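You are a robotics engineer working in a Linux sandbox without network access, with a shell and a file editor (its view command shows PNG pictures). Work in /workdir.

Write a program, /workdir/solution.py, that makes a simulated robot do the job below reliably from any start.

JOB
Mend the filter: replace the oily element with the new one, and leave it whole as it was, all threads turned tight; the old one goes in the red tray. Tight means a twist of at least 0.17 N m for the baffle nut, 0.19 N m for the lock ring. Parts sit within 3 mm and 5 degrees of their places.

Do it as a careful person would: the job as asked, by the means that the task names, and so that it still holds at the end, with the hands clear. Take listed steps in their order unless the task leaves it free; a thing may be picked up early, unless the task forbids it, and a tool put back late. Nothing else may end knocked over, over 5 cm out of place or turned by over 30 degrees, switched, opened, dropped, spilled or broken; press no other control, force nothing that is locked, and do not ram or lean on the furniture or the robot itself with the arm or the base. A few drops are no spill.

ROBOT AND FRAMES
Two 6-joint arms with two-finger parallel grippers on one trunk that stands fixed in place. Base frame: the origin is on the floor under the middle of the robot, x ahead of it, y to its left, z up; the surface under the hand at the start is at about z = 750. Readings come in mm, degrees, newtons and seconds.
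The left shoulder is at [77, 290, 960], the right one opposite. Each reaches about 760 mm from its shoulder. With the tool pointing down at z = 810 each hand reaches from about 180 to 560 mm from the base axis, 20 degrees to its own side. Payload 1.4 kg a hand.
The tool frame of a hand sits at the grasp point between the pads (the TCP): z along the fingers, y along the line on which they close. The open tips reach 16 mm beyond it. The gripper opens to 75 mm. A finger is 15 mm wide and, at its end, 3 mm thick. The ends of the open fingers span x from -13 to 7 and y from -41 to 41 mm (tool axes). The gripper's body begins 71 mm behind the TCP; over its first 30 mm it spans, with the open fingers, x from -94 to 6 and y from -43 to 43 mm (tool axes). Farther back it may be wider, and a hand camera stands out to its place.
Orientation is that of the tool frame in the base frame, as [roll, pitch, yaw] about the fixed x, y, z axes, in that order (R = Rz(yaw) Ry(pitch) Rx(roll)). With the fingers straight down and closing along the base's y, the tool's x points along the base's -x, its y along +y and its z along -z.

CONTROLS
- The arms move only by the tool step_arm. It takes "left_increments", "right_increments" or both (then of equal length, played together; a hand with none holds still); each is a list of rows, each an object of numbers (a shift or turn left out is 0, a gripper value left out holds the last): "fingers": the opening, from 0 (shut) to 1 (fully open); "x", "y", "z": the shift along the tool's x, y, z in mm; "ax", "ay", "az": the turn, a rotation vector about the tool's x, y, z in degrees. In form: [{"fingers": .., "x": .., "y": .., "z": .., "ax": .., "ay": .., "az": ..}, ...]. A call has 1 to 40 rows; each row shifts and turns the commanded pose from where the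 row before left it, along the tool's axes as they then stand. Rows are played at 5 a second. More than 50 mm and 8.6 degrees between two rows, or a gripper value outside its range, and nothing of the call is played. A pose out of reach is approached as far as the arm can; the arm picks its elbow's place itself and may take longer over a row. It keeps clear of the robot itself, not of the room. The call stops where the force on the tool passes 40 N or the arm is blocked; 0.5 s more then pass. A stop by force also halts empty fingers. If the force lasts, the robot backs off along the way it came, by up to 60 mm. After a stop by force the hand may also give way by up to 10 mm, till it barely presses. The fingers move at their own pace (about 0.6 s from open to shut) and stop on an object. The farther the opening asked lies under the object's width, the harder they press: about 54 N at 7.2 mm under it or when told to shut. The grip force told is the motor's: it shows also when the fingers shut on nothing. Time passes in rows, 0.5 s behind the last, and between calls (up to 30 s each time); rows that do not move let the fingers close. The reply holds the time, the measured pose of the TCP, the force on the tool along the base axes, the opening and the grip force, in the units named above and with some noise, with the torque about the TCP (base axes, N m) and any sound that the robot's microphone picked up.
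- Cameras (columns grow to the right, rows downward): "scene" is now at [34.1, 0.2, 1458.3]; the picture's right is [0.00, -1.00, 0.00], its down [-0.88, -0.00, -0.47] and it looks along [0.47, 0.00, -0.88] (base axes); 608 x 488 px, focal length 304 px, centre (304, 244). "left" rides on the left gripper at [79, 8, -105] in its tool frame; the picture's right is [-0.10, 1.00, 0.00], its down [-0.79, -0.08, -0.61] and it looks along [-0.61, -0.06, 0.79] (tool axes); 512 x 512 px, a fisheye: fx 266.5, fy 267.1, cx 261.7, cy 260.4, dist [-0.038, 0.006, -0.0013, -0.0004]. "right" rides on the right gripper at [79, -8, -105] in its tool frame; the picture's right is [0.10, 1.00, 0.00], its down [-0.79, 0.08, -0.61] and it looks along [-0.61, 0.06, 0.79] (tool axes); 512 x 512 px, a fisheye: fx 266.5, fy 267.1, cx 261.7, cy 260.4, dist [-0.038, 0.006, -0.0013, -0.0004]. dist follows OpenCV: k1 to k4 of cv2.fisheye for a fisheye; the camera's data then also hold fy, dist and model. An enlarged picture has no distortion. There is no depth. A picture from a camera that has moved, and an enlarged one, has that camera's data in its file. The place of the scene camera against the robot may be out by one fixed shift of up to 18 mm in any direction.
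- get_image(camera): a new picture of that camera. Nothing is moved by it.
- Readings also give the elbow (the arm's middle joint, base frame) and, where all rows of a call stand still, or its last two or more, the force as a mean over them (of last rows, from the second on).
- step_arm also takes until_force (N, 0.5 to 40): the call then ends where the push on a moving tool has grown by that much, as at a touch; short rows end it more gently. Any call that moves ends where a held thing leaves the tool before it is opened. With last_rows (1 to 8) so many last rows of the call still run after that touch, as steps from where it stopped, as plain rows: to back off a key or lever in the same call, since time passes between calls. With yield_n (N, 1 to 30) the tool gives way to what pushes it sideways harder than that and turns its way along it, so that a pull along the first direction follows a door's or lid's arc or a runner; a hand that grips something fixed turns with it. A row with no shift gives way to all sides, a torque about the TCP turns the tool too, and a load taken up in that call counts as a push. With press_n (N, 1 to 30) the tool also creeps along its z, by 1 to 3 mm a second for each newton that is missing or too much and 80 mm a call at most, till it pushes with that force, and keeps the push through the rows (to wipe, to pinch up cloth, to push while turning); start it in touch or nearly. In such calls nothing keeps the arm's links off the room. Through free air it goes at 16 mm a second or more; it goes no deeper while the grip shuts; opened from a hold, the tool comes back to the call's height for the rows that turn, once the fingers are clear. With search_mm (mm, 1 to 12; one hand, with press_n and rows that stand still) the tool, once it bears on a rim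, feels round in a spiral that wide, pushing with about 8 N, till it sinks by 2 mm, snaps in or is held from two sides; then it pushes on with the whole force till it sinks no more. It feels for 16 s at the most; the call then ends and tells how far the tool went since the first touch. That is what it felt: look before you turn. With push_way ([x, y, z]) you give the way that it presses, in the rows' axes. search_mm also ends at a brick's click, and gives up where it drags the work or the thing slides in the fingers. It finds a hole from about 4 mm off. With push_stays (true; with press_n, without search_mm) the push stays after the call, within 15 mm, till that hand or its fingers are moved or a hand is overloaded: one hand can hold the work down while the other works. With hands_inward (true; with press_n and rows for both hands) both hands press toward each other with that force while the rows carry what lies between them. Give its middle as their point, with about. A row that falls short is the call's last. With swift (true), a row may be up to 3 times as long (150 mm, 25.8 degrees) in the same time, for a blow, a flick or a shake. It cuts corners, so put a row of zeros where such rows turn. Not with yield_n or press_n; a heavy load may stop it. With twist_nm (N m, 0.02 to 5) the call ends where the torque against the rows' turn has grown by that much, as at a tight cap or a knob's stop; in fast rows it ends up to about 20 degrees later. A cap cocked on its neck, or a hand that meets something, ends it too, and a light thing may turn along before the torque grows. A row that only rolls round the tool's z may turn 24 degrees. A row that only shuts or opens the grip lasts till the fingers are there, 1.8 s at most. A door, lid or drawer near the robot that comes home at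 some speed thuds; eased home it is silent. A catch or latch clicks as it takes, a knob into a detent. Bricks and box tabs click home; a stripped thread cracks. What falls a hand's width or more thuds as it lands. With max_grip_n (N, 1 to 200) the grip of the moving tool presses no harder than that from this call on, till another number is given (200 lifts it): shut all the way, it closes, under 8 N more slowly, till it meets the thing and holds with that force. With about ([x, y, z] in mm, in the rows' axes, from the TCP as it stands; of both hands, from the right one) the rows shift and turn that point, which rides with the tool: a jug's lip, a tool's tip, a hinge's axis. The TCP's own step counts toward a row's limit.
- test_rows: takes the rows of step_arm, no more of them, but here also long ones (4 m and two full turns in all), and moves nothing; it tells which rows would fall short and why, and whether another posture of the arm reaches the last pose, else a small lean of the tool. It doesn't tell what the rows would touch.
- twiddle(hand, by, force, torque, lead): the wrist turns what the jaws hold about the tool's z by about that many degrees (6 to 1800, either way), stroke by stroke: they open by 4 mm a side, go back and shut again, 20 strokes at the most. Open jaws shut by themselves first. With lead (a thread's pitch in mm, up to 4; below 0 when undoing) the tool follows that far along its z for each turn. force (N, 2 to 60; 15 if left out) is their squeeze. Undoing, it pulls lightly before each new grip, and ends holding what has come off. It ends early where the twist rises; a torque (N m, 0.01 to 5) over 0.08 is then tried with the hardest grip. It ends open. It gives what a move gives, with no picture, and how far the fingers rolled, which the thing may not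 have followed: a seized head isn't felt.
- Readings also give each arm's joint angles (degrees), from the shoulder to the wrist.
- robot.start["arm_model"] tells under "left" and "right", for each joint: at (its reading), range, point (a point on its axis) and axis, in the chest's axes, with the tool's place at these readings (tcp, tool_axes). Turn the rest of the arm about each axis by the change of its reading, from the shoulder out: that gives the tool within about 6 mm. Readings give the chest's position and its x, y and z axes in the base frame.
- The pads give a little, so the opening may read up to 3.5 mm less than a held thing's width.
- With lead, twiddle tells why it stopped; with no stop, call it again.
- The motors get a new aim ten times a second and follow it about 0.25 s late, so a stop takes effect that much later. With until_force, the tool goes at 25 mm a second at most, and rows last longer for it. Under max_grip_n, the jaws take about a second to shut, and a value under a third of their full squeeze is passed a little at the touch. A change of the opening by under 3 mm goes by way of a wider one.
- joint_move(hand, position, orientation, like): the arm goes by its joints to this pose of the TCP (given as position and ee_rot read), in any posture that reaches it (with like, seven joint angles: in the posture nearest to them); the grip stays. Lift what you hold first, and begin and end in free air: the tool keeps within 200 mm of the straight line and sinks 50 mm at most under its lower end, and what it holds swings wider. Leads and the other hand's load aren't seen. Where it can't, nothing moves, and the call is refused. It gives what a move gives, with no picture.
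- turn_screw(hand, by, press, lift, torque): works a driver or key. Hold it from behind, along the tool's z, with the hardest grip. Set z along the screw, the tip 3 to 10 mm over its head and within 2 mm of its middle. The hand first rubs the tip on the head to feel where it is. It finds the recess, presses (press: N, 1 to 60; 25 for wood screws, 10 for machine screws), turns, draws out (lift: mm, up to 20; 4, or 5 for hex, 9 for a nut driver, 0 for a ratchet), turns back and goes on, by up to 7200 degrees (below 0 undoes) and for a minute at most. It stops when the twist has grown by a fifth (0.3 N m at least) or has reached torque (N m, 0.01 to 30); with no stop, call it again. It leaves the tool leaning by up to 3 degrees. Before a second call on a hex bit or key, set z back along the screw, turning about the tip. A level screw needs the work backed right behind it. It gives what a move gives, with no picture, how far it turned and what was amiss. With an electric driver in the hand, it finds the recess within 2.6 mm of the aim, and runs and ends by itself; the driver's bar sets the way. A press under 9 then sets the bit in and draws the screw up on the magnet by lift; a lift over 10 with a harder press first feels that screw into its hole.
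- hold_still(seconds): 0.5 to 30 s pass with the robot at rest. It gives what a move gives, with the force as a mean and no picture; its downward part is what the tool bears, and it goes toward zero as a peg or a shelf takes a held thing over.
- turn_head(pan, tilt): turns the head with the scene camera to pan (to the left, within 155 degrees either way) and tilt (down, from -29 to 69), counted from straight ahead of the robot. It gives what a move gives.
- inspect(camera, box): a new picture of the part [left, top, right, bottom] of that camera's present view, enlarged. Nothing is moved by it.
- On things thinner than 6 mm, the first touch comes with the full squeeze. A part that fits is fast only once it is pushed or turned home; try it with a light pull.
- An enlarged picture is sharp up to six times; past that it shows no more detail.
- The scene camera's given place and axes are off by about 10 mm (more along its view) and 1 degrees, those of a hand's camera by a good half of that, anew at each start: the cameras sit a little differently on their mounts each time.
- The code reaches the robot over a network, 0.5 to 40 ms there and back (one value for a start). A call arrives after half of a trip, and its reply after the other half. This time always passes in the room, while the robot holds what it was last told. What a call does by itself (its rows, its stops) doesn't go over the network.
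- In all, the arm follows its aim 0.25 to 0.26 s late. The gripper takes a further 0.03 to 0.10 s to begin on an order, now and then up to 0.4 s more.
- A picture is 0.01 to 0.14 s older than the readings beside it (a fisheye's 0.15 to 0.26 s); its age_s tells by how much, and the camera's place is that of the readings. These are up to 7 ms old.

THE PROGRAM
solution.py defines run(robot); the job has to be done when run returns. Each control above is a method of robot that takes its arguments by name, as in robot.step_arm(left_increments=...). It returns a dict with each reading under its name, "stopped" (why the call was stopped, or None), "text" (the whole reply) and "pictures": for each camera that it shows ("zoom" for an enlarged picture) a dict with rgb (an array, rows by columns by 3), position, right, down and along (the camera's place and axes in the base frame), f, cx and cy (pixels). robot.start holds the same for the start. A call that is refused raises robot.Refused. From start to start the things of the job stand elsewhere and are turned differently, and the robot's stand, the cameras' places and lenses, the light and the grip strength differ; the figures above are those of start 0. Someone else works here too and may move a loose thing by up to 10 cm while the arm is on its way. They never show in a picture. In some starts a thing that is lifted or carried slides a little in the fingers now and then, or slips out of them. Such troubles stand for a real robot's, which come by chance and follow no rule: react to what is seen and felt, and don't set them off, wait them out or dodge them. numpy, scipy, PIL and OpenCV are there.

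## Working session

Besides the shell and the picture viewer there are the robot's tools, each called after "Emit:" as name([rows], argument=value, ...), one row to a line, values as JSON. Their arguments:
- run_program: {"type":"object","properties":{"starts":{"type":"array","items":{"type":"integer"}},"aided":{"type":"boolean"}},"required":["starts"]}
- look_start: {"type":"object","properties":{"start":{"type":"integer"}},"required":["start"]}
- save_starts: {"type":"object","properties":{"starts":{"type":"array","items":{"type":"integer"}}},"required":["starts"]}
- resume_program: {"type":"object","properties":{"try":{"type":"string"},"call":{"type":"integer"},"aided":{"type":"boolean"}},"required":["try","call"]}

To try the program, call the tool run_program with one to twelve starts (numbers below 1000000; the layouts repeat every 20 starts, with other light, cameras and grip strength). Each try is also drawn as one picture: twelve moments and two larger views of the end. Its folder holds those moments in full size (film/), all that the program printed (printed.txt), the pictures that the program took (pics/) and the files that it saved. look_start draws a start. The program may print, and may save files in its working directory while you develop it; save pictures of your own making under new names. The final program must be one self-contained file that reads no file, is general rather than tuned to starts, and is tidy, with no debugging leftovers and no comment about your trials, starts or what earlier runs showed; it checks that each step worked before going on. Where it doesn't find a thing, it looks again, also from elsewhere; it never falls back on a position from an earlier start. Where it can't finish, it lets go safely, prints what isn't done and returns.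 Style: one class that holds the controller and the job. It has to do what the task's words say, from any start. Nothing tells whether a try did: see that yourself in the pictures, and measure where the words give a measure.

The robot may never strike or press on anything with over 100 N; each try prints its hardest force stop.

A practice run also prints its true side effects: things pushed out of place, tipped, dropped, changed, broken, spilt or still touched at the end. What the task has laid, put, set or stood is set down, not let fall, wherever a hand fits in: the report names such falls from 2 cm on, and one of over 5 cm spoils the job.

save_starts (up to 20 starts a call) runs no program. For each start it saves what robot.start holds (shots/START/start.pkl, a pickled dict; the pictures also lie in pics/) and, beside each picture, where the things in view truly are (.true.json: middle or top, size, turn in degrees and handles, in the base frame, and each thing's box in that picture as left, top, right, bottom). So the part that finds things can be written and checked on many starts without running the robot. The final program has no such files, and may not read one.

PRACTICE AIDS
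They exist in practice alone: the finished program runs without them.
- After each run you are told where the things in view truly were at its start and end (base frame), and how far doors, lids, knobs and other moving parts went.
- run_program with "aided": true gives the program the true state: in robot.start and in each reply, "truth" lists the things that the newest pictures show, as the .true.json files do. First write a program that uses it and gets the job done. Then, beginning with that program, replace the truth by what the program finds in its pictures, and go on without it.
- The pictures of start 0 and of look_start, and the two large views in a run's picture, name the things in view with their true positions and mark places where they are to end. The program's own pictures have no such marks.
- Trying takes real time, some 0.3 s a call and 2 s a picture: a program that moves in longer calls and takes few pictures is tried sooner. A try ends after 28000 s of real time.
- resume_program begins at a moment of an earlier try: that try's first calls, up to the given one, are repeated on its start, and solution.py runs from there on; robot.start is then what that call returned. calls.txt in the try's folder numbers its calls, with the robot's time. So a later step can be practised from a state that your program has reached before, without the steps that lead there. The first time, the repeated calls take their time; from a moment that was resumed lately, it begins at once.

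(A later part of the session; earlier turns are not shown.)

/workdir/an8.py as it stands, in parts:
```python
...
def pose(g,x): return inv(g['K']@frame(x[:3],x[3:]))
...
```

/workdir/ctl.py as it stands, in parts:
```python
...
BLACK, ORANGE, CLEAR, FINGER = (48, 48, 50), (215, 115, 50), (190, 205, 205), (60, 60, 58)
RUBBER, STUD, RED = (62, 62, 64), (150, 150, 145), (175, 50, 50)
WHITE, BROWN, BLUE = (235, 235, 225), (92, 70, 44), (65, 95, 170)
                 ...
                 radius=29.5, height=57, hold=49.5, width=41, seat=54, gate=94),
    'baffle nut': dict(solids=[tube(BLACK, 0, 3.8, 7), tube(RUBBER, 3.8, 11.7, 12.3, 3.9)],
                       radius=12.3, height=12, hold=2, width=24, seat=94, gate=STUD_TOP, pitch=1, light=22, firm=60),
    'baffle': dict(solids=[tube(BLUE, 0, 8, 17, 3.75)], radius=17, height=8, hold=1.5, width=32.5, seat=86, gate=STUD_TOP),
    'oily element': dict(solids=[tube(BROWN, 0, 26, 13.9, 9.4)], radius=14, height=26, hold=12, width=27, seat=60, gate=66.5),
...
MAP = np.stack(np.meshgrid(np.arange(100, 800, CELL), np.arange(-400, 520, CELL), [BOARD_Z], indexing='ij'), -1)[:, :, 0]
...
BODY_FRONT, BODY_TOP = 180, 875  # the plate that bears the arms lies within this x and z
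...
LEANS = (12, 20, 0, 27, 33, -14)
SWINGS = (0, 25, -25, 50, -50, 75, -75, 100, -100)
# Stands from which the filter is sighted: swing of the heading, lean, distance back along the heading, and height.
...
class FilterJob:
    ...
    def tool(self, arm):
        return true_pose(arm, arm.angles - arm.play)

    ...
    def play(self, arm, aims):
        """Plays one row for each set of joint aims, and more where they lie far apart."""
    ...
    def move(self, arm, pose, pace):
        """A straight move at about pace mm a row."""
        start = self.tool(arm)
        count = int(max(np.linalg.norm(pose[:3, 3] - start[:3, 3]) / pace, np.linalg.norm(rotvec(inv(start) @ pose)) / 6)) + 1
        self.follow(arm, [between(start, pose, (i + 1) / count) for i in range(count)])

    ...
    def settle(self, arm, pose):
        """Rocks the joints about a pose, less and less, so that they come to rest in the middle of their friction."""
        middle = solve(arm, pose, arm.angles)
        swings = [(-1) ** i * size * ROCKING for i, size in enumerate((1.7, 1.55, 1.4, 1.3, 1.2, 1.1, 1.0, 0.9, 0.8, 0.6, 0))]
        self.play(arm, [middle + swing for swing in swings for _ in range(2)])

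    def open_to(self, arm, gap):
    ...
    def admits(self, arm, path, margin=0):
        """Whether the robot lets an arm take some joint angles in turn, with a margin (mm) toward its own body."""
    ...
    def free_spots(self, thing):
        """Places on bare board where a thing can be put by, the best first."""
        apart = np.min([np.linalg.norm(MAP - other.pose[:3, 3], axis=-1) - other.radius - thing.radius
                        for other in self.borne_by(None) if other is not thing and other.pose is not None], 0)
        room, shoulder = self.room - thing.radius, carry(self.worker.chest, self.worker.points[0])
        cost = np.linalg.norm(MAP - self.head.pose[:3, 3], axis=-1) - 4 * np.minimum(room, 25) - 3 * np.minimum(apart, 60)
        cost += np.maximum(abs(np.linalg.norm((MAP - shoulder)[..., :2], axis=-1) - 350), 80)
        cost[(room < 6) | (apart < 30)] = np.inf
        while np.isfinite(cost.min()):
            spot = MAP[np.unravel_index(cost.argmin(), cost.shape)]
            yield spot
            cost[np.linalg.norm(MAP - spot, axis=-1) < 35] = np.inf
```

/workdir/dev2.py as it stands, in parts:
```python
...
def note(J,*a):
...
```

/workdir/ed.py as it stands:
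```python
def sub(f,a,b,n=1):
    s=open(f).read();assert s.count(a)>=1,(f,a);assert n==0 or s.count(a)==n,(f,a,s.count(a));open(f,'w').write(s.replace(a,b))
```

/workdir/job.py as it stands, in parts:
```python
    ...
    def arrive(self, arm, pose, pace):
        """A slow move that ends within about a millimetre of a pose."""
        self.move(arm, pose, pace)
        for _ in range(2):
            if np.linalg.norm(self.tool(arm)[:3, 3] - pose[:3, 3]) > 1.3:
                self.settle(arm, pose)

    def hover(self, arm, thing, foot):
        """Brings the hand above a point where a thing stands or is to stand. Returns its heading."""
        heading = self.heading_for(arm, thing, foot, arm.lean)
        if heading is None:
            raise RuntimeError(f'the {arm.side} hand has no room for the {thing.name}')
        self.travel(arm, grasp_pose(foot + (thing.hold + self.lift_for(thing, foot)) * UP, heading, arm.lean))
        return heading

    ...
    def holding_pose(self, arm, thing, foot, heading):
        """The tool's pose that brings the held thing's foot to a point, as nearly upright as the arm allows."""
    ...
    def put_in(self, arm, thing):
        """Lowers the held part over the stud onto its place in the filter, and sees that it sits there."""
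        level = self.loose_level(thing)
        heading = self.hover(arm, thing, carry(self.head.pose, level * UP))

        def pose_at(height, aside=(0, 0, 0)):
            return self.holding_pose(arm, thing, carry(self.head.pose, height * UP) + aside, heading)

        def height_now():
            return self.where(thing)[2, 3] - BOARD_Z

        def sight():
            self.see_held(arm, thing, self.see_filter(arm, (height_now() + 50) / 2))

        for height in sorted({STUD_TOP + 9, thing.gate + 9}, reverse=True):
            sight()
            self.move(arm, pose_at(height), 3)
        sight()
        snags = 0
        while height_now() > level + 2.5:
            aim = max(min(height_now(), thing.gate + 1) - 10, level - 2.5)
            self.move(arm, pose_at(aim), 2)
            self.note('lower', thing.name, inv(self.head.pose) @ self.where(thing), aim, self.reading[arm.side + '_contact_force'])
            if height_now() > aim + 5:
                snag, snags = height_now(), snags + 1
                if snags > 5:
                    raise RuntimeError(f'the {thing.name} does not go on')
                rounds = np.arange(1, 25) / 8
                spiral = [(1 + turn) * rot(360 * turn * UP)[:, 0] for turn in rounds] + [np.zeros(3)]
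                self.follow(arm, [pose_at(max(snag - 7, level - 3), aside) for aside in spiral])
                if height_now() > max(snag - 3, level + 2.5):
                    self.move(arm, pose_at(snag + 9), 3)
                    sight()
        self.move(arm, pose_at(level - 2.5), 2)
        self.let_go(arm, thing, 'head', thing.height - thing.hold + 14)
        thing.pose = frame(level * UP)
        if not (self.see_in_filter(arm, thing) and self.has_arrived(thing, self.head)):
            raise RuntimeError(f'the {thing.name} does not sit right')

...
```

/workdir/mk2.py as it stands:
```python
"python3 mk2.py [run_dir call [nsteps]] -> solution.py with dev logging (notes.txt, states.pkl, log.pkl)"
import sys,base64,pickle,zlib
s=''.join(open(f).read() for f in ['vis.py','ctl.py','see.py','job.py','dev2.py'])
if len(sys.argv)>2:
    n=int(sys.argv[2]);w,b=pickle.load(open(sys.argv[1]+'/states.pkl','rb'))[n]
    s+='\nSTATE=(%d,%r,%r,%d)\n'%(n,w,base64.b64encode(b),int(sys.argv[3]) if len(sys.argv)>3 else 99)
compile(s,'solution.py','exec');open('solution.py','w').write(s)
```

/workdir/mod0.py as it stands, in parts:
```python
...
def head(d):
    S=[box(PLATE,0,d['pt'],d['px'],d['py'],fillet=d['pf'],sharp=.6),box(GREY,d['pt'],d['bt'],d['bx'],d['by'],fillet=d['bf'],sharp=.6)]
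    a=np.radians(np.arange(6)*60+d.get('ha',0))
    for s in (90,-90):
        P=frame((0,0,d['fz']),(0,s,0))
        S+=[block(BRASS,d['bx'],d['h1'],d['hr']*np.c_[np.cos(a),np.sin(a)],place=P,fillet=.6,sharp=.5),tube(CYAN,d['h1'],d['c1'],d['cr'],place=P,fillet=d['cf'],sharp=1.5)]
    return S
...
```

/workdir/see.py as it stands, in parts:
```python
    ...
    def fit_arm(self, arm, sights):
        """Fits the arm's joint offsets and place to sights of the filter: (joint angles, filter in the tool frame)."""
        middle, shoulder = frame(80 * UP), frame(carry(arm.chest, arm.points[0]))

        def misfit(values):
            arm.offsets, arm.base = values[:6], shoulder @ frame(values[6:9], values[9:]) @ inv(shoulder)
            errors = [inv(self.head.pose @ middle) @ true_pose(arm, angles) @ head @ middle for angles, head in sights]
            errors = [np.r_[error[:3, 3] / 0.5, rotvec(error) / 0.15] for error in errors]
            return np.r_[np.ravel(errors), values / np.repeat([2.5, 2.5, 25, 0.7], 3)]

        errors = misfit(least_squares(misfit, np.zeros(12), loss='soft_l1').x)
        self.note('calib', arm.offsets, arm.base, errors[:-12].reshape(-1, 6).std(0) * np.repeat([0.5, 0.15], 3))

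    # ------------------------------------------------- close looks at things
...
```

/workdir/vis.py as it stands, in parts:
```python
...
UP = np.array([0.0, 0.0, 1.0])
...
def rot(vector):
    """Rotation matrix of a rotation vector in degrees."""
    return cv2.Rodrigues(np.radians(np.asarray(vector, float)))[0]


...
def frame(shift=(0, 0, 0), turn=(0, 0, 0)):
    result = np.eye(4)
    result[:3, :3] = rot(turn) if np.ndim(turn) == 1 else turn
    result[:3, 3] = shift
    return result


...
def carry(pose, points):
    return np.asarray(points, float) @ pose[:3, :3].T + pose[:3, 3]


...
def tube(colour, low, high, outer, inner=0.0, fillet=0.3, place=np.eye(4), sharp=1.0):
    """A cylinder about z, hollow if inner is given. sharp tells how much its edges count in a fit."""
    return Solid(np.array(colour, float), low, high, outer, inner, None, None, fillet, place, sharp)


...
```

```bash
cd /workdir; cat > p1.py <<'E'
from ed import sub
sub('ctl.py',"tube(BLACK, 0, 3.8, 7), tube(RUBBER, 3.8, 11.7, 12.3, 3.9)","tube(BLACK, 0, 4.2, 7), tube(RUBBER, 4.2, 12, 11.9, 3.6)")
sub('ctl.py',"solids=[tube(BLUE, 0, 8, 17, 3.75)], radius=17, height=8, hold=1.5,","solids=[tube(BLUE, 0, 8, 16.8, 3.6, fillet=0.6)], radius=17, height=8, hold=1,")
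sub('ctl.py',"""        self.play(arm, [middle + swing for swing in swings for _ in range(2)])
""","""        if self.admits(arm, [middle + swing for swing in swings], 2):
            self.play(arm, [middle + swing for swing in swings for _ in range(2)])
        else:
            self.move(arm, pose, 2)
""")
sub('ctl.py',"""        cost[(room < 6)""","""        cost += 2 * np.maximum(BODY_FRONT + 120 - MAP[..., 0], 0)
        cost[(room < 6)""")
sub('job.py',"""        self.move(arm, pose, pace)
        for _ in range(2):
            if np.linalg.norm(self.tool(arm)[:3, 3] - pose[:3, 3]) > 1.3:
                self.settle(arm, pose)
""","""        self.move(arm, pose, pace)
        aim = pose
        for allowed in (1.3, 1.5, 2, 2.5):
            if np.linalg.norm(pose[:3, 3] - self.tool(arm)[:3, 3]) > allowed:
                self.settle(arm, aim)
                aim = frame(np.clip(0.6 * (pose[:3, 3] - self.tool(arm)[:3, 3]), -2, 2)) @ aim
""")
sub('job.py',"""        def pose_at(height, aside=(0, 0, 0)):
            return self.holding_pose(arm, thing, carry(self.head.pose, height * UP) + aside, heading)
""","""        snags, ahead = 0, np.zeros(3)

        def pose_at(height, aside=(0, 0, 0)):
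            return self.holding_pose(arm, thing, carry(self.head.pose, height * UP) + ahead + aside, heading)
""")
sub('job.py',"""        snags = 0
        while height_now()""","""        while height_now()""")
sub('job.py',"""                if snags > 5:
""","""                if snags > len(PROBES):
""")
sub('job.py',"""                    self.move(arm, pose_at(snag + 9), 3)
""","""                    ahead = PROBES[snags - 1] * rot(heading * UP)[:, 0]
                    self.move(arm, pose_at(snag + 9), 3)
""")
sub('job.py',"""        heading = self.hover(arm, thing, carry(self.head.pose, level * UP))

        snags""","""        heading = self.hover(arm, thing, carry(self.head.pose, level * UP))
        snags""")
sub('ctl.py',"""SWINGS = (""","""PROBES = (0, 2, -2, 3.5, -3.5)  # mm along the camera's view, in which a held part's place is least sure
SWINGS = (""")
sub('see.py',"""        errors = misfit(least_squares(misfit, np.zeros(12), loss='soft_l1').x)
        self.note('calib', arm.offsets, arm.base, errors[:-12].reshape(-1, 6).std(0) * np.repeat([0.5, 0.15], 3))
""","""        misfit(least_squares(misfit, np.zeros(12), loss='soft_l1').x)
""")
E
python3 p1.py && python3 mk2.py; sed -n '/def put_in/,/def loose_level/p' job.py
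```

```text
    def put_in(self, arm, thing):
        """Lowers the held part over the stud onto its place in the filter, and sees that it sits there."""
        level = self.loose_level(thing)
        heading = self.hover(arm, thing, carry(self.head.pose, level * UP))
        snags, ahead = 0, np.zeros(3)

        def pose_at(height, aside=(0, 0, 0)):
            return self.holding_pose(arm, thing, carry(self.head.pose, height * UP) + ahead + aside, heading)

        def height_now():
            return self.where(thing)[2, 3] - BOARD_Z

        def sight():
            self.see_held(arm, thing, self.see_filter(arm, (height_now() + 50) / 2))

        for height in sorted({STUD_TOP + 9, thing.gate + 9}, reverse=True):
            sight()
            self.move(arm, pose_at(height), 3)
        sight()
        while height_now() > level + 2.5:
            aim = max(min(height_now(), thing.gate + 1) - 10, level - 2.5)
            self.move(arm, pose_at(aim), 2)
            self.note('lower', thing.name, inv(self.head.pose) @ self.where(thing), aim, self.reading[arm.side + '_contact_force'])
            if height_now() > aim + 5:
                snag, snags = height_now(), snags + 1
                if snags > len(PROBES):
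                    raise RuntimeError(f'the {thing.name} does not go on')
                rounds = np.arange(1, 25) / 8
                spiral = [(1 + turn) * rot(360 * turn * UP)[:, 0] for turn in rounds] + [np.zeros(3)]
                self.follow(arm, [pose_at(max(snag - 7, level - 3), aside) for aside in spiral])
                if height_now() > max(snag - 3, level + 2.5):
                    ahead = PROBES[snags - 1] * rot(heading * UP)[:, 0]
                    self.move(arm, pose_at(snag + 9), 3)
                    sight()
        self.move(arm, pose_at(level - 2.5), 2)
        self.let_go(arm, thing, 'head', thing.height - thing.hold + 14)
        thing.pose = frame(level * UP)
        if not (self.see_in_filter(arm, thing) and self.has_arrived(thing, self.head)):
            raise RuntimeError(f'the {thing.name} does not sit right')

    def loose_level(self, thing):
```

Emit:
run_program(starts=[100,101,102,112,115,116,118,119,111,108,109,113], aided=true)

```text
start 100: the program ran to its end; ended at 1216 s after 557 calls; force stops 0; side effects: none; picture: runs/029_start100/film.png
truly, at the start (base frame, mm): filter head middle [368.0, 60.0, 812.0], turned -80.0 degrees; new element middle [479.0, 135.0, 772.0], turned 27.0 degrees; baffle middle [368.0, 60.0, 849.0], turned -80.0 degrees; filter bowl middle [368.0, 60.0, 843.0], turned -80.0 degrees; bowl guard middle [368.0, 60.0, 838.0], turned -80.0 degrees; baffle nut middle [368.0, 60.0, 859.0], turned -80.0 degrees; lock ring middle [368.0, 60.0, 813.0], turned -80.0 degrees; red tray top [562.0, -158.0, 763.0], turned -46.0 degrees; filter kit board middle [445.0, 35.0, 757.0], turned -46.0 degrees; air filter leaflet middle [564.0, 326.0, 883.0], turned -45.0 degrees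; scrap tray middle [562.0, -158.0, 771.0], turned -46.0 degrees
truly, at the end (base frame, mm): filter head middle [368.0, 60.0, 812.0], turned -80.0 degrees; new element middle [368.0, 61.0, 832.0], turned 10.0 degrees; baffle middle [368.0, 61.0, 849.0], turned -80.0 degrees; filter bowl middle [368.0, 60.0, 843.0], turned -80.0 degrees; bowl guard middle [368.0, 60.0, 838.0], turned -80.0 degrees; baffle nut middle [368.0, 60.0, 859.0], turned 94.0 degrees; lock ring middle [368.0, 60.0, 813.0], turned 134.0 degrees; oily element middle [560.0, -154.0, 776.0], turned -117.0 degrees; red tray top [562.0, -159.0, 763.0], turned -46.0 degrees; air filter leaflet middle [564.0, 326.0, 883.0], turned -45.0 degrees; batch press air lever middle [294.0, 746.0, 794.0], turned to 0.0 degrees (shut 90.0, open 0.0)
truly, parts that move: batch press air lever turns from 90 (shut) to 0 (open) degrees: 0 at the start, 0 to 0 on the way, 0 at the end
462 The baffle nut is tight: 0.48 N m at the wrist.
551 The lock ring is tight: 0.42 N m at the wrist.
552 The filter has its new element and is closed tight; the oily one is in the red tray.

start 101: the program ran to its end; ended at 1502 s after 672 calls; force stops 1, the hardest at 40 N; side effects: none; picture: runs/029_start101/film.png
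truly, at the start (base frame, mm): filter head middle [366.0, 65.0, 812.0], turned -44.0 degrees; new element middle [364.0, 214.0, 772.0], turned -1.0 degrees; baffle middle [366.0, 65.0, 849.0], turned -44.0 degrees; filter bowl middle [366.0, 65.0, 843.0], turned -44.0 degrees; bowl guard middle [366.0, 65.0, 838.0], turned -44.0 degrees; baffle nut middle [366.0, 65.0, 859.0], turned -44.0 degrees; lock ring middle [366.0, 65.0, 813.0], turned -44.0 degrees; red tray top [549.0, -147.0, 763.0], turned -46.0 degrees; filter kit board middle [432.0, 46.0, 757.0], turned -46.0 degrees; scrap tray middle [549.0, -147.0, 771.0], turned -46.0 degrees; air filter leaflet middle [615.0, 304.0, 883.0], turned -45.0 degrees
truly, at the end (base frame, mm): filter head middle [366.0, 64.0, 812.0], turned -44.0 degrees; new element middle [310.0, 208.0, 772.0], turned -7.0 degrees; baffle middle [338.0, 304.0, 763.0], turned -5.0 degrees; filter bowl middle [440.0, 191.0, 789.0], turned -23.0 degrees; bowl guard middle [440.0, 191.0, 784.0], turned -23.0 degrees; baffle nut middle [515.0, 121.0, 765.0], turned -165.0 degrees; lock ring middle [441.0, 191.0, 769.0], turned -166.0 degrees; oily element middle [550.0, -146.0, 776.0], turned -77.0 degrees; red tray top [549.0, -147.0, 763.0], turned -46.0 degrees; batch press air lever middle [329.0, 711.0, 794.0], turned to 0.0 degrees (shut 90.0, open 0.0); air filter leaflet middle [615.0, 304.0, 883.0], turned -45.0 degrees
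truly, parts that move: batch press air lever turns from 90 (shut) to 0 (open) degrees: 0 at the start, 0 to 0 on the way, 0 at the end
331 Trying again: the new element does not go on.
367 Trying again: the new element does not go on.
403 Trying again: the new element does not go on.
439 Trying again: the new element does not go on.
475 Trying again: the new element does not go on.
511 Trying again: the new element does not go on.
547 Trying again: the new element does not go on.
583 Trying again: the new element does not go on.
619 Trying again: the new element does not go on.
655 Trying again: the new element does not go on.
655 Stopped: the new element could not be brought to its place. Not done: put in the new element; put the baffle back; put the baffle nut back; tighten the baffle nut; put back the bowl with its guard and ring; tighten the lock ring.

start 102: the program ran to its end; ended at 1113 s after 597 calls; force stops 0; side effects: none; picture: runs/029_start102/film.png
truly, at the start (base frame, mm): filter head middle [310.0, 142.0, 812.0], turned -42.0 degrees; new element middle [209.0, 258.0, 772.0], turned 43.0 degrees; baffle middle [310.0, 142.0, 849.0], turned -42.0 degrees; filter bowl middle [310.0, 142.0, 843.0], turned -42.0 degrees; bowl guard middle [310.0, 142.0, 838.0], turned -42.0 degrees; baffle nut middle [310.0, 142.0, 859.0], turned -42.0 degrees; lock ring middle [310.0, 142.0, 813.0], turned -42.0 degrees; red tray top [448.0, -56.0, 763.0], turned -45.0 degrees; scrap tray middle [448.0, -56.0, 771.0], turned -45.0 degrees; filter kit board middle [329.0, 135.0, 757.0], turned -45.0 degrees; air filter leaflet middle [509.0, 410.0, 883.0], turned -45.0 degrees
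truly, at the end (base frame, mm): filter head middle [310.0, 142.0, 812.0], turned -43.0 degrees; new element middle [309.0, 142.0, 832.0], turned 50.0 degrees; baffle middle [310.0, 143.0, 849.0], turned -41.0 degrees; filter bowl middle [309.0, 143.0, 843.0], turned -43.0 degrees; bowl guard middle [310.0, 142.0, 838.0], turned -42.0 degrees; baffle nut middle [310.0, 142.0, 859.0], turned 137.0 degrees; lock ring middle [310.0, 142.0, 813.0], turned 172.0 degrees; oily element middle [449.0, -55.0, 776.0], turned 21.0 degrees; red tray top [448.0, -56.0, 763.0], turned -45.0 degrees; air filter leaflet middle [509.0, 410.0, 883.0], turned -45.0 degrees; filter kit board middle [329.0, 135.0, 757.0], turned -45.0 degrees; piping chart middle [628.0, 572.0, 867.0], turned -45.0 degrees
492 The baffle nut is tight: 0.49 N m at the wrist.
591 The lock ring is tight: 0.76 N m at the wrist.
592 The filter has its new element and is closed tight; the oily one is in the red tray.

start 112: the program ran to its end; ended at 1188 s after 552 calls; force stops 0; side effects: none; picture: runs/029_start112/film.png
truly, at the start (base frame, mm): filter head middle [373.0, 110.0, 812.0], turned -24.0 degrees; new element middle [225.0, 53.0, 772.0], turned -89.0 degrees; baffle middle [373.0, 110.0, 849.0], turned -24.0 degrees; filter bowl middle [373.0, 110.0, 843.0], turned -24.0 degrees; bowl guard middle [373.0, 110.0, 838.0], turned -24.0 degrees; baffle nut middle [373.0, 110.0, 859.0], turned -24.0 degrees; lock ring middle [373.0, 110.0, 813.0], turned -24.0 degrees; red tray top [499.0, -174.0, 763.0], turned -46.0 degrees; filter kit board middle [384.0, 20.0, 757.0], turned -46.0 degrees; air filter leaflet middle [580.0, 268.0, 883.0], turned -45.0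 degrees; scrap tray middle [499.0, -174.0, 771.0], turned -46.0 degrees
truly, at the end (base frame, mm): filter head middle [373.0, 109.0, 812.0], turned -24.0 degrees; new element middle [373.0, 110.0, 832.0], turned -91.0 degrees; baffle middle [374.0, 109.0, 849.0], turned -48.0 degrees; filter bowl middle [374.0, 110.0, 843.0], turned -23.0 degrees; bowl guard middle [374.0, 109.0, 838.0], turned -23.0 degrees; baffle nut middle [373.0, 109.0, 859.0], turned 153.0 degrees; lock ring middle [373.0, 109.0, 813.0], turned -166.0 degrees; oily element middle [499.0, -170.0, 776.0], turned -59.0 degrees; red tray top [499.0, -174.0, 763.0], turned -46.0 degrees; batch press air lever middle [294.0, 676.0, 794.0], turned to 0.0 degrees (shut 90.0, open 0.0); air filter leaflet middle [580.0, 268.0, 883.0], turned -45.0 degrees; scrap tray middle [499.0, -174.0, 771.0], turned -46.0 degrees
truly, parts that move: batch press air lever turns from 90 (shut) to 0 (open) degrees: 0 at the start, 0 to 0 on the way, 0 at the end
461 The baffle nut is tight: 0.43 N m at the wrist.
546 The lock ring is tight: 0.44 N m at the wrist.
547 The filter has its new element and is closed tight; the oily one is in the red tray.

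start 115: the program ran to its end; ended at 1251 s after 556 calls; force stops 0; side effects: none; picture: runs/029_start115/film.png
truly, at the start (base frame, mm): filter head middle [443.0, 98.0, 812.0], turned -99.0 degrees; new element middle [572.0, 162.0, 772.0], turned 44.0 degrees; filter bowl middle [443.0, 98.0, 843.0], turned -99.0 degrees; bowl guard middle [443.0, 98.0, 838.0], turned -99.0 degrees; baffle nut middle [443.0, 98.0, 859.0], turned -99.0 degrees; lock ring middle [443.0, 98.0, 813.0], turned -99.0 degrees; red tray top [577.0, -96.0, 763.0], turned -46.0 degrees; filter kit board middle [461.0, 97.0, 757.0], turned -46.0 degrees; scrap tray middle [577.0, -96.0, 771.0], turned -46.0 degrees; air filter leaflet middle [650.0, 339.0, 883.0], turned -45.0 degrees
truly, at the end (base frame, mm): filter head middle [444.0, 98.0, 812.0], turned -99.0 degrees; new element middle [443.0, 98.0, 832.0], turned 31.0 degrees; baffle middle [443.0, 97.0, 849.0], turned -100.0 degrees; filter bowl middle [443.0, 98.0, 843.0], turned -99.0 degrees; bowl guard middle [444.0, 98.0, 838.0], turned -100.0 degrees; baffle nut middle [444.0, 98.0, 859.0], turned 89.0 degrees; lock ring middle [444.0, 98.0, 813.0], turned 115.0 degrees; oily element middle [578.0, -91.0, 776.0], turned -98.0 degrees; red tray top [577.0, -96.0, 763.0], turned -46.0 degrees; batch press air lever middle [365.0, 746.0, 794.0], turned to 0.0 degrees (shut 90.0, open 0.0); air filter leaflet middle [650.0, 339.0, 883.0], turned -45.0 degrees; filter kit board middle [461.0, 97.0, 757.0], turned -46.0 degrees
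truly, parts that move: batch press air lever turns from 90 (shut) to 0 (open) degrees: 0 at the start, 0 to 0 on the way, 0 at the end; batch press trigger slides from 0 (shut) to 3 (open) mm: -0 at the start, -0 to -0 on the way, -0 at the end
457 The baffle nut is tight: 0.42 N m at the wrist.
550 The lock ring is tight: 0.55 N m at the wrist.
551 The filter has its new element and is closed tight; the oily one is in the red tray.

start 116: the program ran to its end; ended at 1198 s after 557 calls; force stops 0; side effects: none; picture: runs/029_start116/film.png
truly, at the start (base frame, mm): filter head middle [396.0, 22.0, 812.0], turned -53.0 degrees; new element middle [291.0, 137.0, 772.0], turned 28.0 degrees; baffle middle [396.0, 22.0, 849.0], turned -53.0 degrees; filter bowl middle [396.0, 22.0, 843.0], turned -53.0 degrees; bowl guard middle [396.0, 22.0, 838.0], turned -53.0 degrees; baffle nut middle [396.0, 22.0, 859.0], turned -53.0 degrees; lock ring middle [396.0, 22.0, 813.0], turned -53.0 degrees; red tray top [505.0, -159.0, 763.0], turned -46.0 degrees; filter kit board middle [388.0, 34.0, 757.0], turned -46.0 degrees; scrap tray middle [505.0, -159.0, 771.0], turned -46.0 degrees; air filter leaflet middle [509.0, 339.0, 883.0], turned -45.0 degrees
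truly, at the end (base frame, mm): filter head middle [397.0, 21.0, 812.0], turned -53.0 degrees; new element middle [396.0, 21.0, 832.0], turned 26.0 degrees; baffle middle [396.0, 21.0, 849.0], turned -53.0 degrees; filter bowl middle [397.0, 21.0, 843.0], turned -53.0 degrees; bowl guard middle [397.0, 21.0, 838.0], turned -53.0 degrees; baffle nut middle [397.0, 21.0, 859.0], turned 126.0 degrees; lock ring middle [397.0, 21.0, 813.0], turned 166.0 degrees; oily element middle [507.0, -158.0, 776.0], turned -79.0 degrees; red tray top [506.0, -159.0, 763.0], turned -46.0 degrees; air filter leaflet middle [509.0, 339.0, 883.0], turned -45.0 degrees; piping chart middle [628.0, 501.0, 867.0], turned -45.0 degrees; scrap tray middle [506.0, -159.0, 771.0], turned -46.0 degrees
464 The baffle nut is tight: 0.43 N m at the wrist.
551 The lock ring is tight: 0.68 N m at the wrist.
552 The filter has its new element and is closed tight; the oily one is in the red tray.

start 118: the program ran to its end; ended at 1197 s after 553 calls; force stops 0; side effects: none; picture: runs/029_start118/film.png
truly, at the start (base frame, mm): filter head middle [359.0, 6.0, 812.0], turned -46.0 degrees; new element middle [240.0, 89.0, 772.0], turned -160.0 degrees; baffle middle [359.0, 6.0, 849.0], turned -46.0 degrees; filter bowl middle [359.0, 6.0, 843.0], turned -46.0 degrees; bowl guard middle [359.0, 6.0, 838.0], turned -46.0 degrees; baffle nut middle [359.0, 6.0, 859.0], turned -46.0 degrees; lock ring middle [359.0, 6.0, 813.0], turned -46.0 degrees; red tray top [477.0, -145.0, 763.0], turned -46.0 degrees; filter kit board middle [361.0, 48.0, 757.0], turned -46.0 degrees; scrap tray middle [477.0, -145.0, 771.0], turned -46.0 degrees; air filter leaflet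 middle [544.0, 304.0, 883.0], turned -45.0 degrees
truly, at the end (base frame, mm): filter head middle [360.0, 6.0, 812.0], turned -46.0 degrees; new element middle [360.0, 6.0, 832.0], turned -153.0 degrees; baffle middle [360.0, 5.0, 849.0], turned -46.0 degrees; filter bowl middle [359.0, 6.0, 843.0], turned -46.0 degrees; bowl guard middle [360.0, 6.0, 838.0], turned -45.0 degrees; baffle nut middle [360.0, 6.0, 859.0], turned 131.0 degrees; lock ring middle [360.0, 6.0, 813.0], turned 167.0 degrees; oily element middle [477.0, -139.0, 776.0], turned -45.0 degrees; red tray top [477.0, -145.0, 763.0], turned -46.0 degrees; air filter leaflet middle [544.0, 304.0, 883.0], turned -45.0 degrees; batch press air lever middle [258.0, 711.0, 794.0], turned to 0.0 degrees (shut 90.0, open 0.0); scrap tray middle [477.0, -145.0, 771.0], turned -46.0 degrees; piping chart middle [664.0, 466.0, 867.0], turned -45.0 degrees; filter kit board middle [361.0, 48.0, 757.0], turned -46.0 degrees
truly, parts that move: batch press air lever turns from 90 (shut) to 0 (open) degrees: 0 at the start, 0 to 0 on the way, 0 at the end
338 Trying again: the baffle nut is not where it was.
458 The baffle nut is tight: 0.43 N m at the wrist.
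547 The lock ring is tight: 0.46 N m at the wrist.
548 The filter has its new element and is closed tight; the oily one is in the red tray.

start 119: the program ran to its end; ended at 1100 s after 499 calls; force stops 0; side effects: none; picture: runs/029_start119/film.png
truly, at the start (base frame, mm): filter head middle [435.0, 264.0, 812.0], turned -61.0 degrees; new element middle [324.0, 152.0, 772.0], turned -107.0 degrees; baffle middle [435.0, 264.0, 849.0], turned -61.0 degrees; filter bowl middle [435.0, 264.0, 843.0], turned -61.0 degrees; bowl guard middle [435.0, 264.0, 838.0], turned -61.0 degrees; baffle nut middle [435.0, 264.0, 859.0], turned -61.0 degrees; lock ring middle [435.0, 264.0, 813.0], turned -61.0 degrees; red tray top [548.0, -10.0, 763.0], turned -46.0 degrees; filter kit board middle [430.0, 182.0, 757.0], turned -46.0 degrees; scrap tray middle [548.0, -10.0, 771.0], turned -46.0 degrees; air filter leaflet middle [615.0, 445.0, 883.0], turned -45.0 degrees
truly, at the end (base frame, mm): filter head middle [435.0, 264.0, 812.0], turned -61.0 degrees; new element middle [436.0, 264.0, 832.0], turned -83.0 degrees; baffle middle [436.0, 264.0, 849.0], turned -60.0 degrees; filter bowl middle [435.0, 264.0, 843.0], turned -62.0 degrees; bowl guard middle [436.0, 264.0, 838.0], turned -61.0 degrees; baffle nut middle [435.0, 264.0, 859.0], turned 122.0 degrees; lock ring middle [435.0, 264.0, 813.0], turned 154.0 degrees; oily element middle [552.0, -10.0, 776.0], turned -63.0 degrees; red tray top [548.0, -10.0, 763.0], turned -46.0 degrees; filter kit board middle [430.0, 182.0, 757.0], turned -46.0 degrees; air filter leaflet middle [615.0, 445.0, 883.0], turned -45.0 degrees
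truly, parts that move: batch press air lever turns from 90 (shut) to 0 (open) degrees: 0 at the start, 0 to 0 on the way, 0 at the end
406 The baffle nut is tight: 0.44 N m at the wrist.
493 The lock ring is tight: 0.60 N m at the wrist.
494 The filter has its new element and is closed tight; the oily one is in the red tray.

start 111: the program ran to its end; ended at 1118 s after 554 calls; force stops 0; side effects: none; picture: runs/029_start111/film.png
truly, at the start (base frame, mm): filter head middle [372.0, 254.0, 812.0], turned -21.0 degrees; new element middle [202.0, 387.0, 772.0], turned 72.0 degrees; baffle middle [372.0, 254.0, 849.0], turned -21.0 degrees; filter bowl middle [372.0, 254.0, 843.0], turned -21.0 degrees; bowl guard middle [372.0, 254.0, 838.0], turned -21.0 degrees; baffle nut middle [372.0, 254.0, 859.0], turned -21.0 degrees; lock ring middle [372.0, 254.0, 813.0], turned -21.0 degrees; red tray top [483.0, 5.0, 763.0], turned -43.0 degrees; filter kit board middle [357.0, 193.0, 757.0], turned -43.0 degrees; air filter leaflet middle [544.0, 445.0, 883.0], turned -45.0 degrees; scrap tray middle [483.0, 5.0, 771.0], turned -43.0 degrees
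truly, at the end (base frame, mm): filter head middle [372.0, 254.0, 812.0], turned -21.0 degrees; new element middle [372.0, 255.0, 832.0], turned 57.0 degrees; baffle middle [372.0, 254.0, 849.0], turned -21.0 degrees; filter bowl middle [372.0, 254.0, 843.0], turned -21.0 degrees; bowl guard middle [373.0, 254.0, 838.0], turned -22.0 degrees; baffle nut middle [372.0, 254.0, 859.0], turned -117.0 degrees; lock ring middle [372.0, 254.0, 813.0], turned -161.0 degrees; oily element middle [488.0, 3.0, 776.0], turned 29.0 degrees; red tray top [483.0, 5.0, 763.0], turned -44.0 degrees; air filter leaflet middle [544.0, 445.0, 883.0], turned -45.0 degrees; filter kit board middle [358.0, 193.0, 757.0], turned -44.0 degrees
338 Trying again: the baffle nut is not where it was.
464 The baffle nut is tight: 0.42 N m at the wrist.
548 The lock ring is tight: 0.43 N m at the wrist.
549 The filter has its new element and is closed tight; the oily one is in the red tray.

start 108: the program ran to its end; ended at 1221 s after 583 calls; force stops 0; side effects: none; picture: runs/029_start108/film.png
truly, at the start (base frame, mm): filter head middle [373.0, 85.0, 812.0], turned -38.0 degrees; new element middle [258.0, 284.0, 772.0], turned 116.0 degrees; baffle middle [373.0, 85.0, 849.0], turned -38.0 degrees; filter bowl middle [373.0, 85.0, 843.0], turned -38.0 degrees; bowl guard middle [373.0, 85.0, 838.0], turned -38.0 degrees; baffle nut middle [373.0, 85.0, 859.0], turned -38.0 degrees; lock ring middle [373.0, 85.0, 813.0], turned -38.0 degrees; red tray top [505.0, -101.0, 763.0], turned -45.0 degrees; filter kit board middle [384.0, 89.0, 757.0], turned -45.0 degrees; air filter leaflet middle [544.0, 375.0, 883.0], turned -45.0 degrees; scrap tray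 middle [505.0, -101.0, 771.0], turned -45.0 degrees
truly, at the end (base frame, mm): filter head middle [374.0, 84.0, 812.0], turned -38.0 degrees; new element middle [373.0, 84.0, 832.0], turned 80.0 degrees; baffle middle [373.0, 84.0, 849.0], turned -29.0 degrees; filter bowl middle [373.0, 84.0, 843.0], turned -38.0 degrees; bowl guard middle [374.0, 84.0, 838.0], turned -38.0 degrees; baffle nut middle [374.0, 84.0, 859.0], turned 56.0 degrees; lock ring middle [374.0, 84.0, 813.0], turned 176.0 degrees; oily element middle [504.0, -96.0, 776.0], turned -39.0 degrees; red tray top [505.0, -102.0, 763.0], turned -45.0 degrees; air filter leaflet middle [544.0, 375.0, 883.0], turned -45.0 degrees; filter kit board middle [384.0, 89.0, 757.0], turned -45.0 degrees
491 The baffle nut is tight: 0.42 N m at the wrist.
577 The lock ring is tight: 0.44 N m at the wrist.
578 The filter has its new element and is closed tight; the oily one is in the red tray.

start 109: the program ran to its end; ended at 1274 s after 580 calls; force stops 0; side effects: none; picture: runs/029_start109/film.png
truly, at the start (base frame, mm): filter head middle [488.0, 50.0, 812.0], turned 2.0 degrees; new element middle [420.0, 181.0, 772.0], turned 89.0 degrees; filter bowl middle [488.0, 50.0, 843.0], turned 2.0 degrees; bowl guard middle [488.0, 50.0, 838.0], turned 2.0 degrees; baffle nut middle [488.0, 50.0, 859.0], turned 2.0 degrees; lock ring middle [488.0, 50.0, 813.0], turned 2.0 degrees; red tray top [630.0, -161.0, 763.0], turned -45.0 degrees; filter kit board middle [510.0, 30.0, 757.0], turned -45.0 degrees; scrap tray middle [630.0, -161.0, 771.0], turned -45.0 degrees; air filter leaflet middle [686.0, 304.0, 883.0], turned -45.0 degrees
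truly, at the end (base frame, mm): filter head middle [489.0, 50.0, 812.0], turned 2.0 degrees; new element middle [489.0, 50.0, 832.0], turned 65.0 degrees; baffle middle [489.0, 50.0, 849.0], turned -122.0 degrees; filter bowl middle [488.0, 50.0, 843.0], turned 3.0 degrees; bowl guard middle [489.0, 49.0, 838.0], turned 3.0 degrees; baffle nut middle [489.0, 50.0, 859.0], turned 96.0 degrees; lock ring middle [489.0, 50.0, 813.0], turned -148.0 degrees; oily element middle [633.0, -158.0, 776.0], turned 1.0 degrees; red tray top [630.0, -161.0, 763.0], turned -45.0 degrees; batch press air lever middle [400.0, 711.0, 794.0], turned to 0.0 degrees (shut 90.0, open 0.0)
truly, parts that move: batch press air lever turns from 90 (shut) to 0 (open) degrees: 0 at the start, 0 to 0 on the way, 0 at the end
481 The baffle nut is tight: 0.44 N m at the wrist.
574 The lock ring is tight: 0.58 N m at the wrist.
575 The filter has its new element and is closed tight; the oily one is in the red tray.

start 113: the program ran to its end; ended at 1124 s after 501 calls; force stops 0; side effects: none; picture: runs/029_start113/film.png
truly, at the start (base frame, mm): filter head middle [458.0, -122.0, 812.0], turned -50.0 degrees; new element middle [506.0, 45.0, 772.0], turned 13.0 degrees; filter bowl middle [458.0, -122.0, 843.0], turned -50.0 degrees; bowl guard middle [458.0, -122.0, 838.0], turned -50.0 degrees; baffle nut middle [458.0, -122.0, 859.0], turned -50.0 degrees; lock ring middle [458.0, -122.0, 813.0], turned -50.0 degrees; red tray top [584.0, -256.0, 763.0], turned -47.0 degrees; filter kit board middle [470.0, -61.0, 757.0], turned -47.0 degrees; scrap tray middle [584.0, -256.0, 771.0], turned -47.0 degrees; air filter leaflet middle [580.0, 268.0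, 883.0], turned -45.0 degrees
truly, at the end (base frame, mm): filter head middle [458.0, -122.0, 812.0], turned -50.0 degrees; new element middle [458.0, -122.0, 832.0], turned -1.0 degrees; baffle middle [458.0, -121.0, 849.0], turned -76.0 degrees; filter bowl middle [458.0, -122.0, 843.0], turned -50.0 degrees; bowl guard middle [459.0, -122.0, 838.0], turned -50.0 degrees; baffle nut middle [458.0, -122.0, 859.0], turned 132.0 degrees; lock ring middle [458.0, -122.0, 813.0], turned 169.0 degrees; oily element middle [585.0, -254.0, 776.0], turned -45.0 degrees; red tray top [584.0, -256.0, 763.0], turned -47.0 degrees; batch press air lever middle [294.0, 676.0, 794.0], turned to 0.0 degrees (shut 90.0, open 0.0); air filter leaflet middle [580.0, 268.0, 883.0], turned -45.0 degrees; scrap tray middle [584.0, -256.0, 771.0], turned -47.0 degrees
truly, parts that move: batch press air lever turns from 90 (shut) to 0 (open) degrees: 0 at the start, 0 to 0 on the way, 0 at the end
407 The baffle nut is tight: 0.45 N m at the wrist.
495 The lock ring is tight: 0.43 N m at the wrist.
496 The filter has its new element and is closed tight; the oily one is in the red tray.
```

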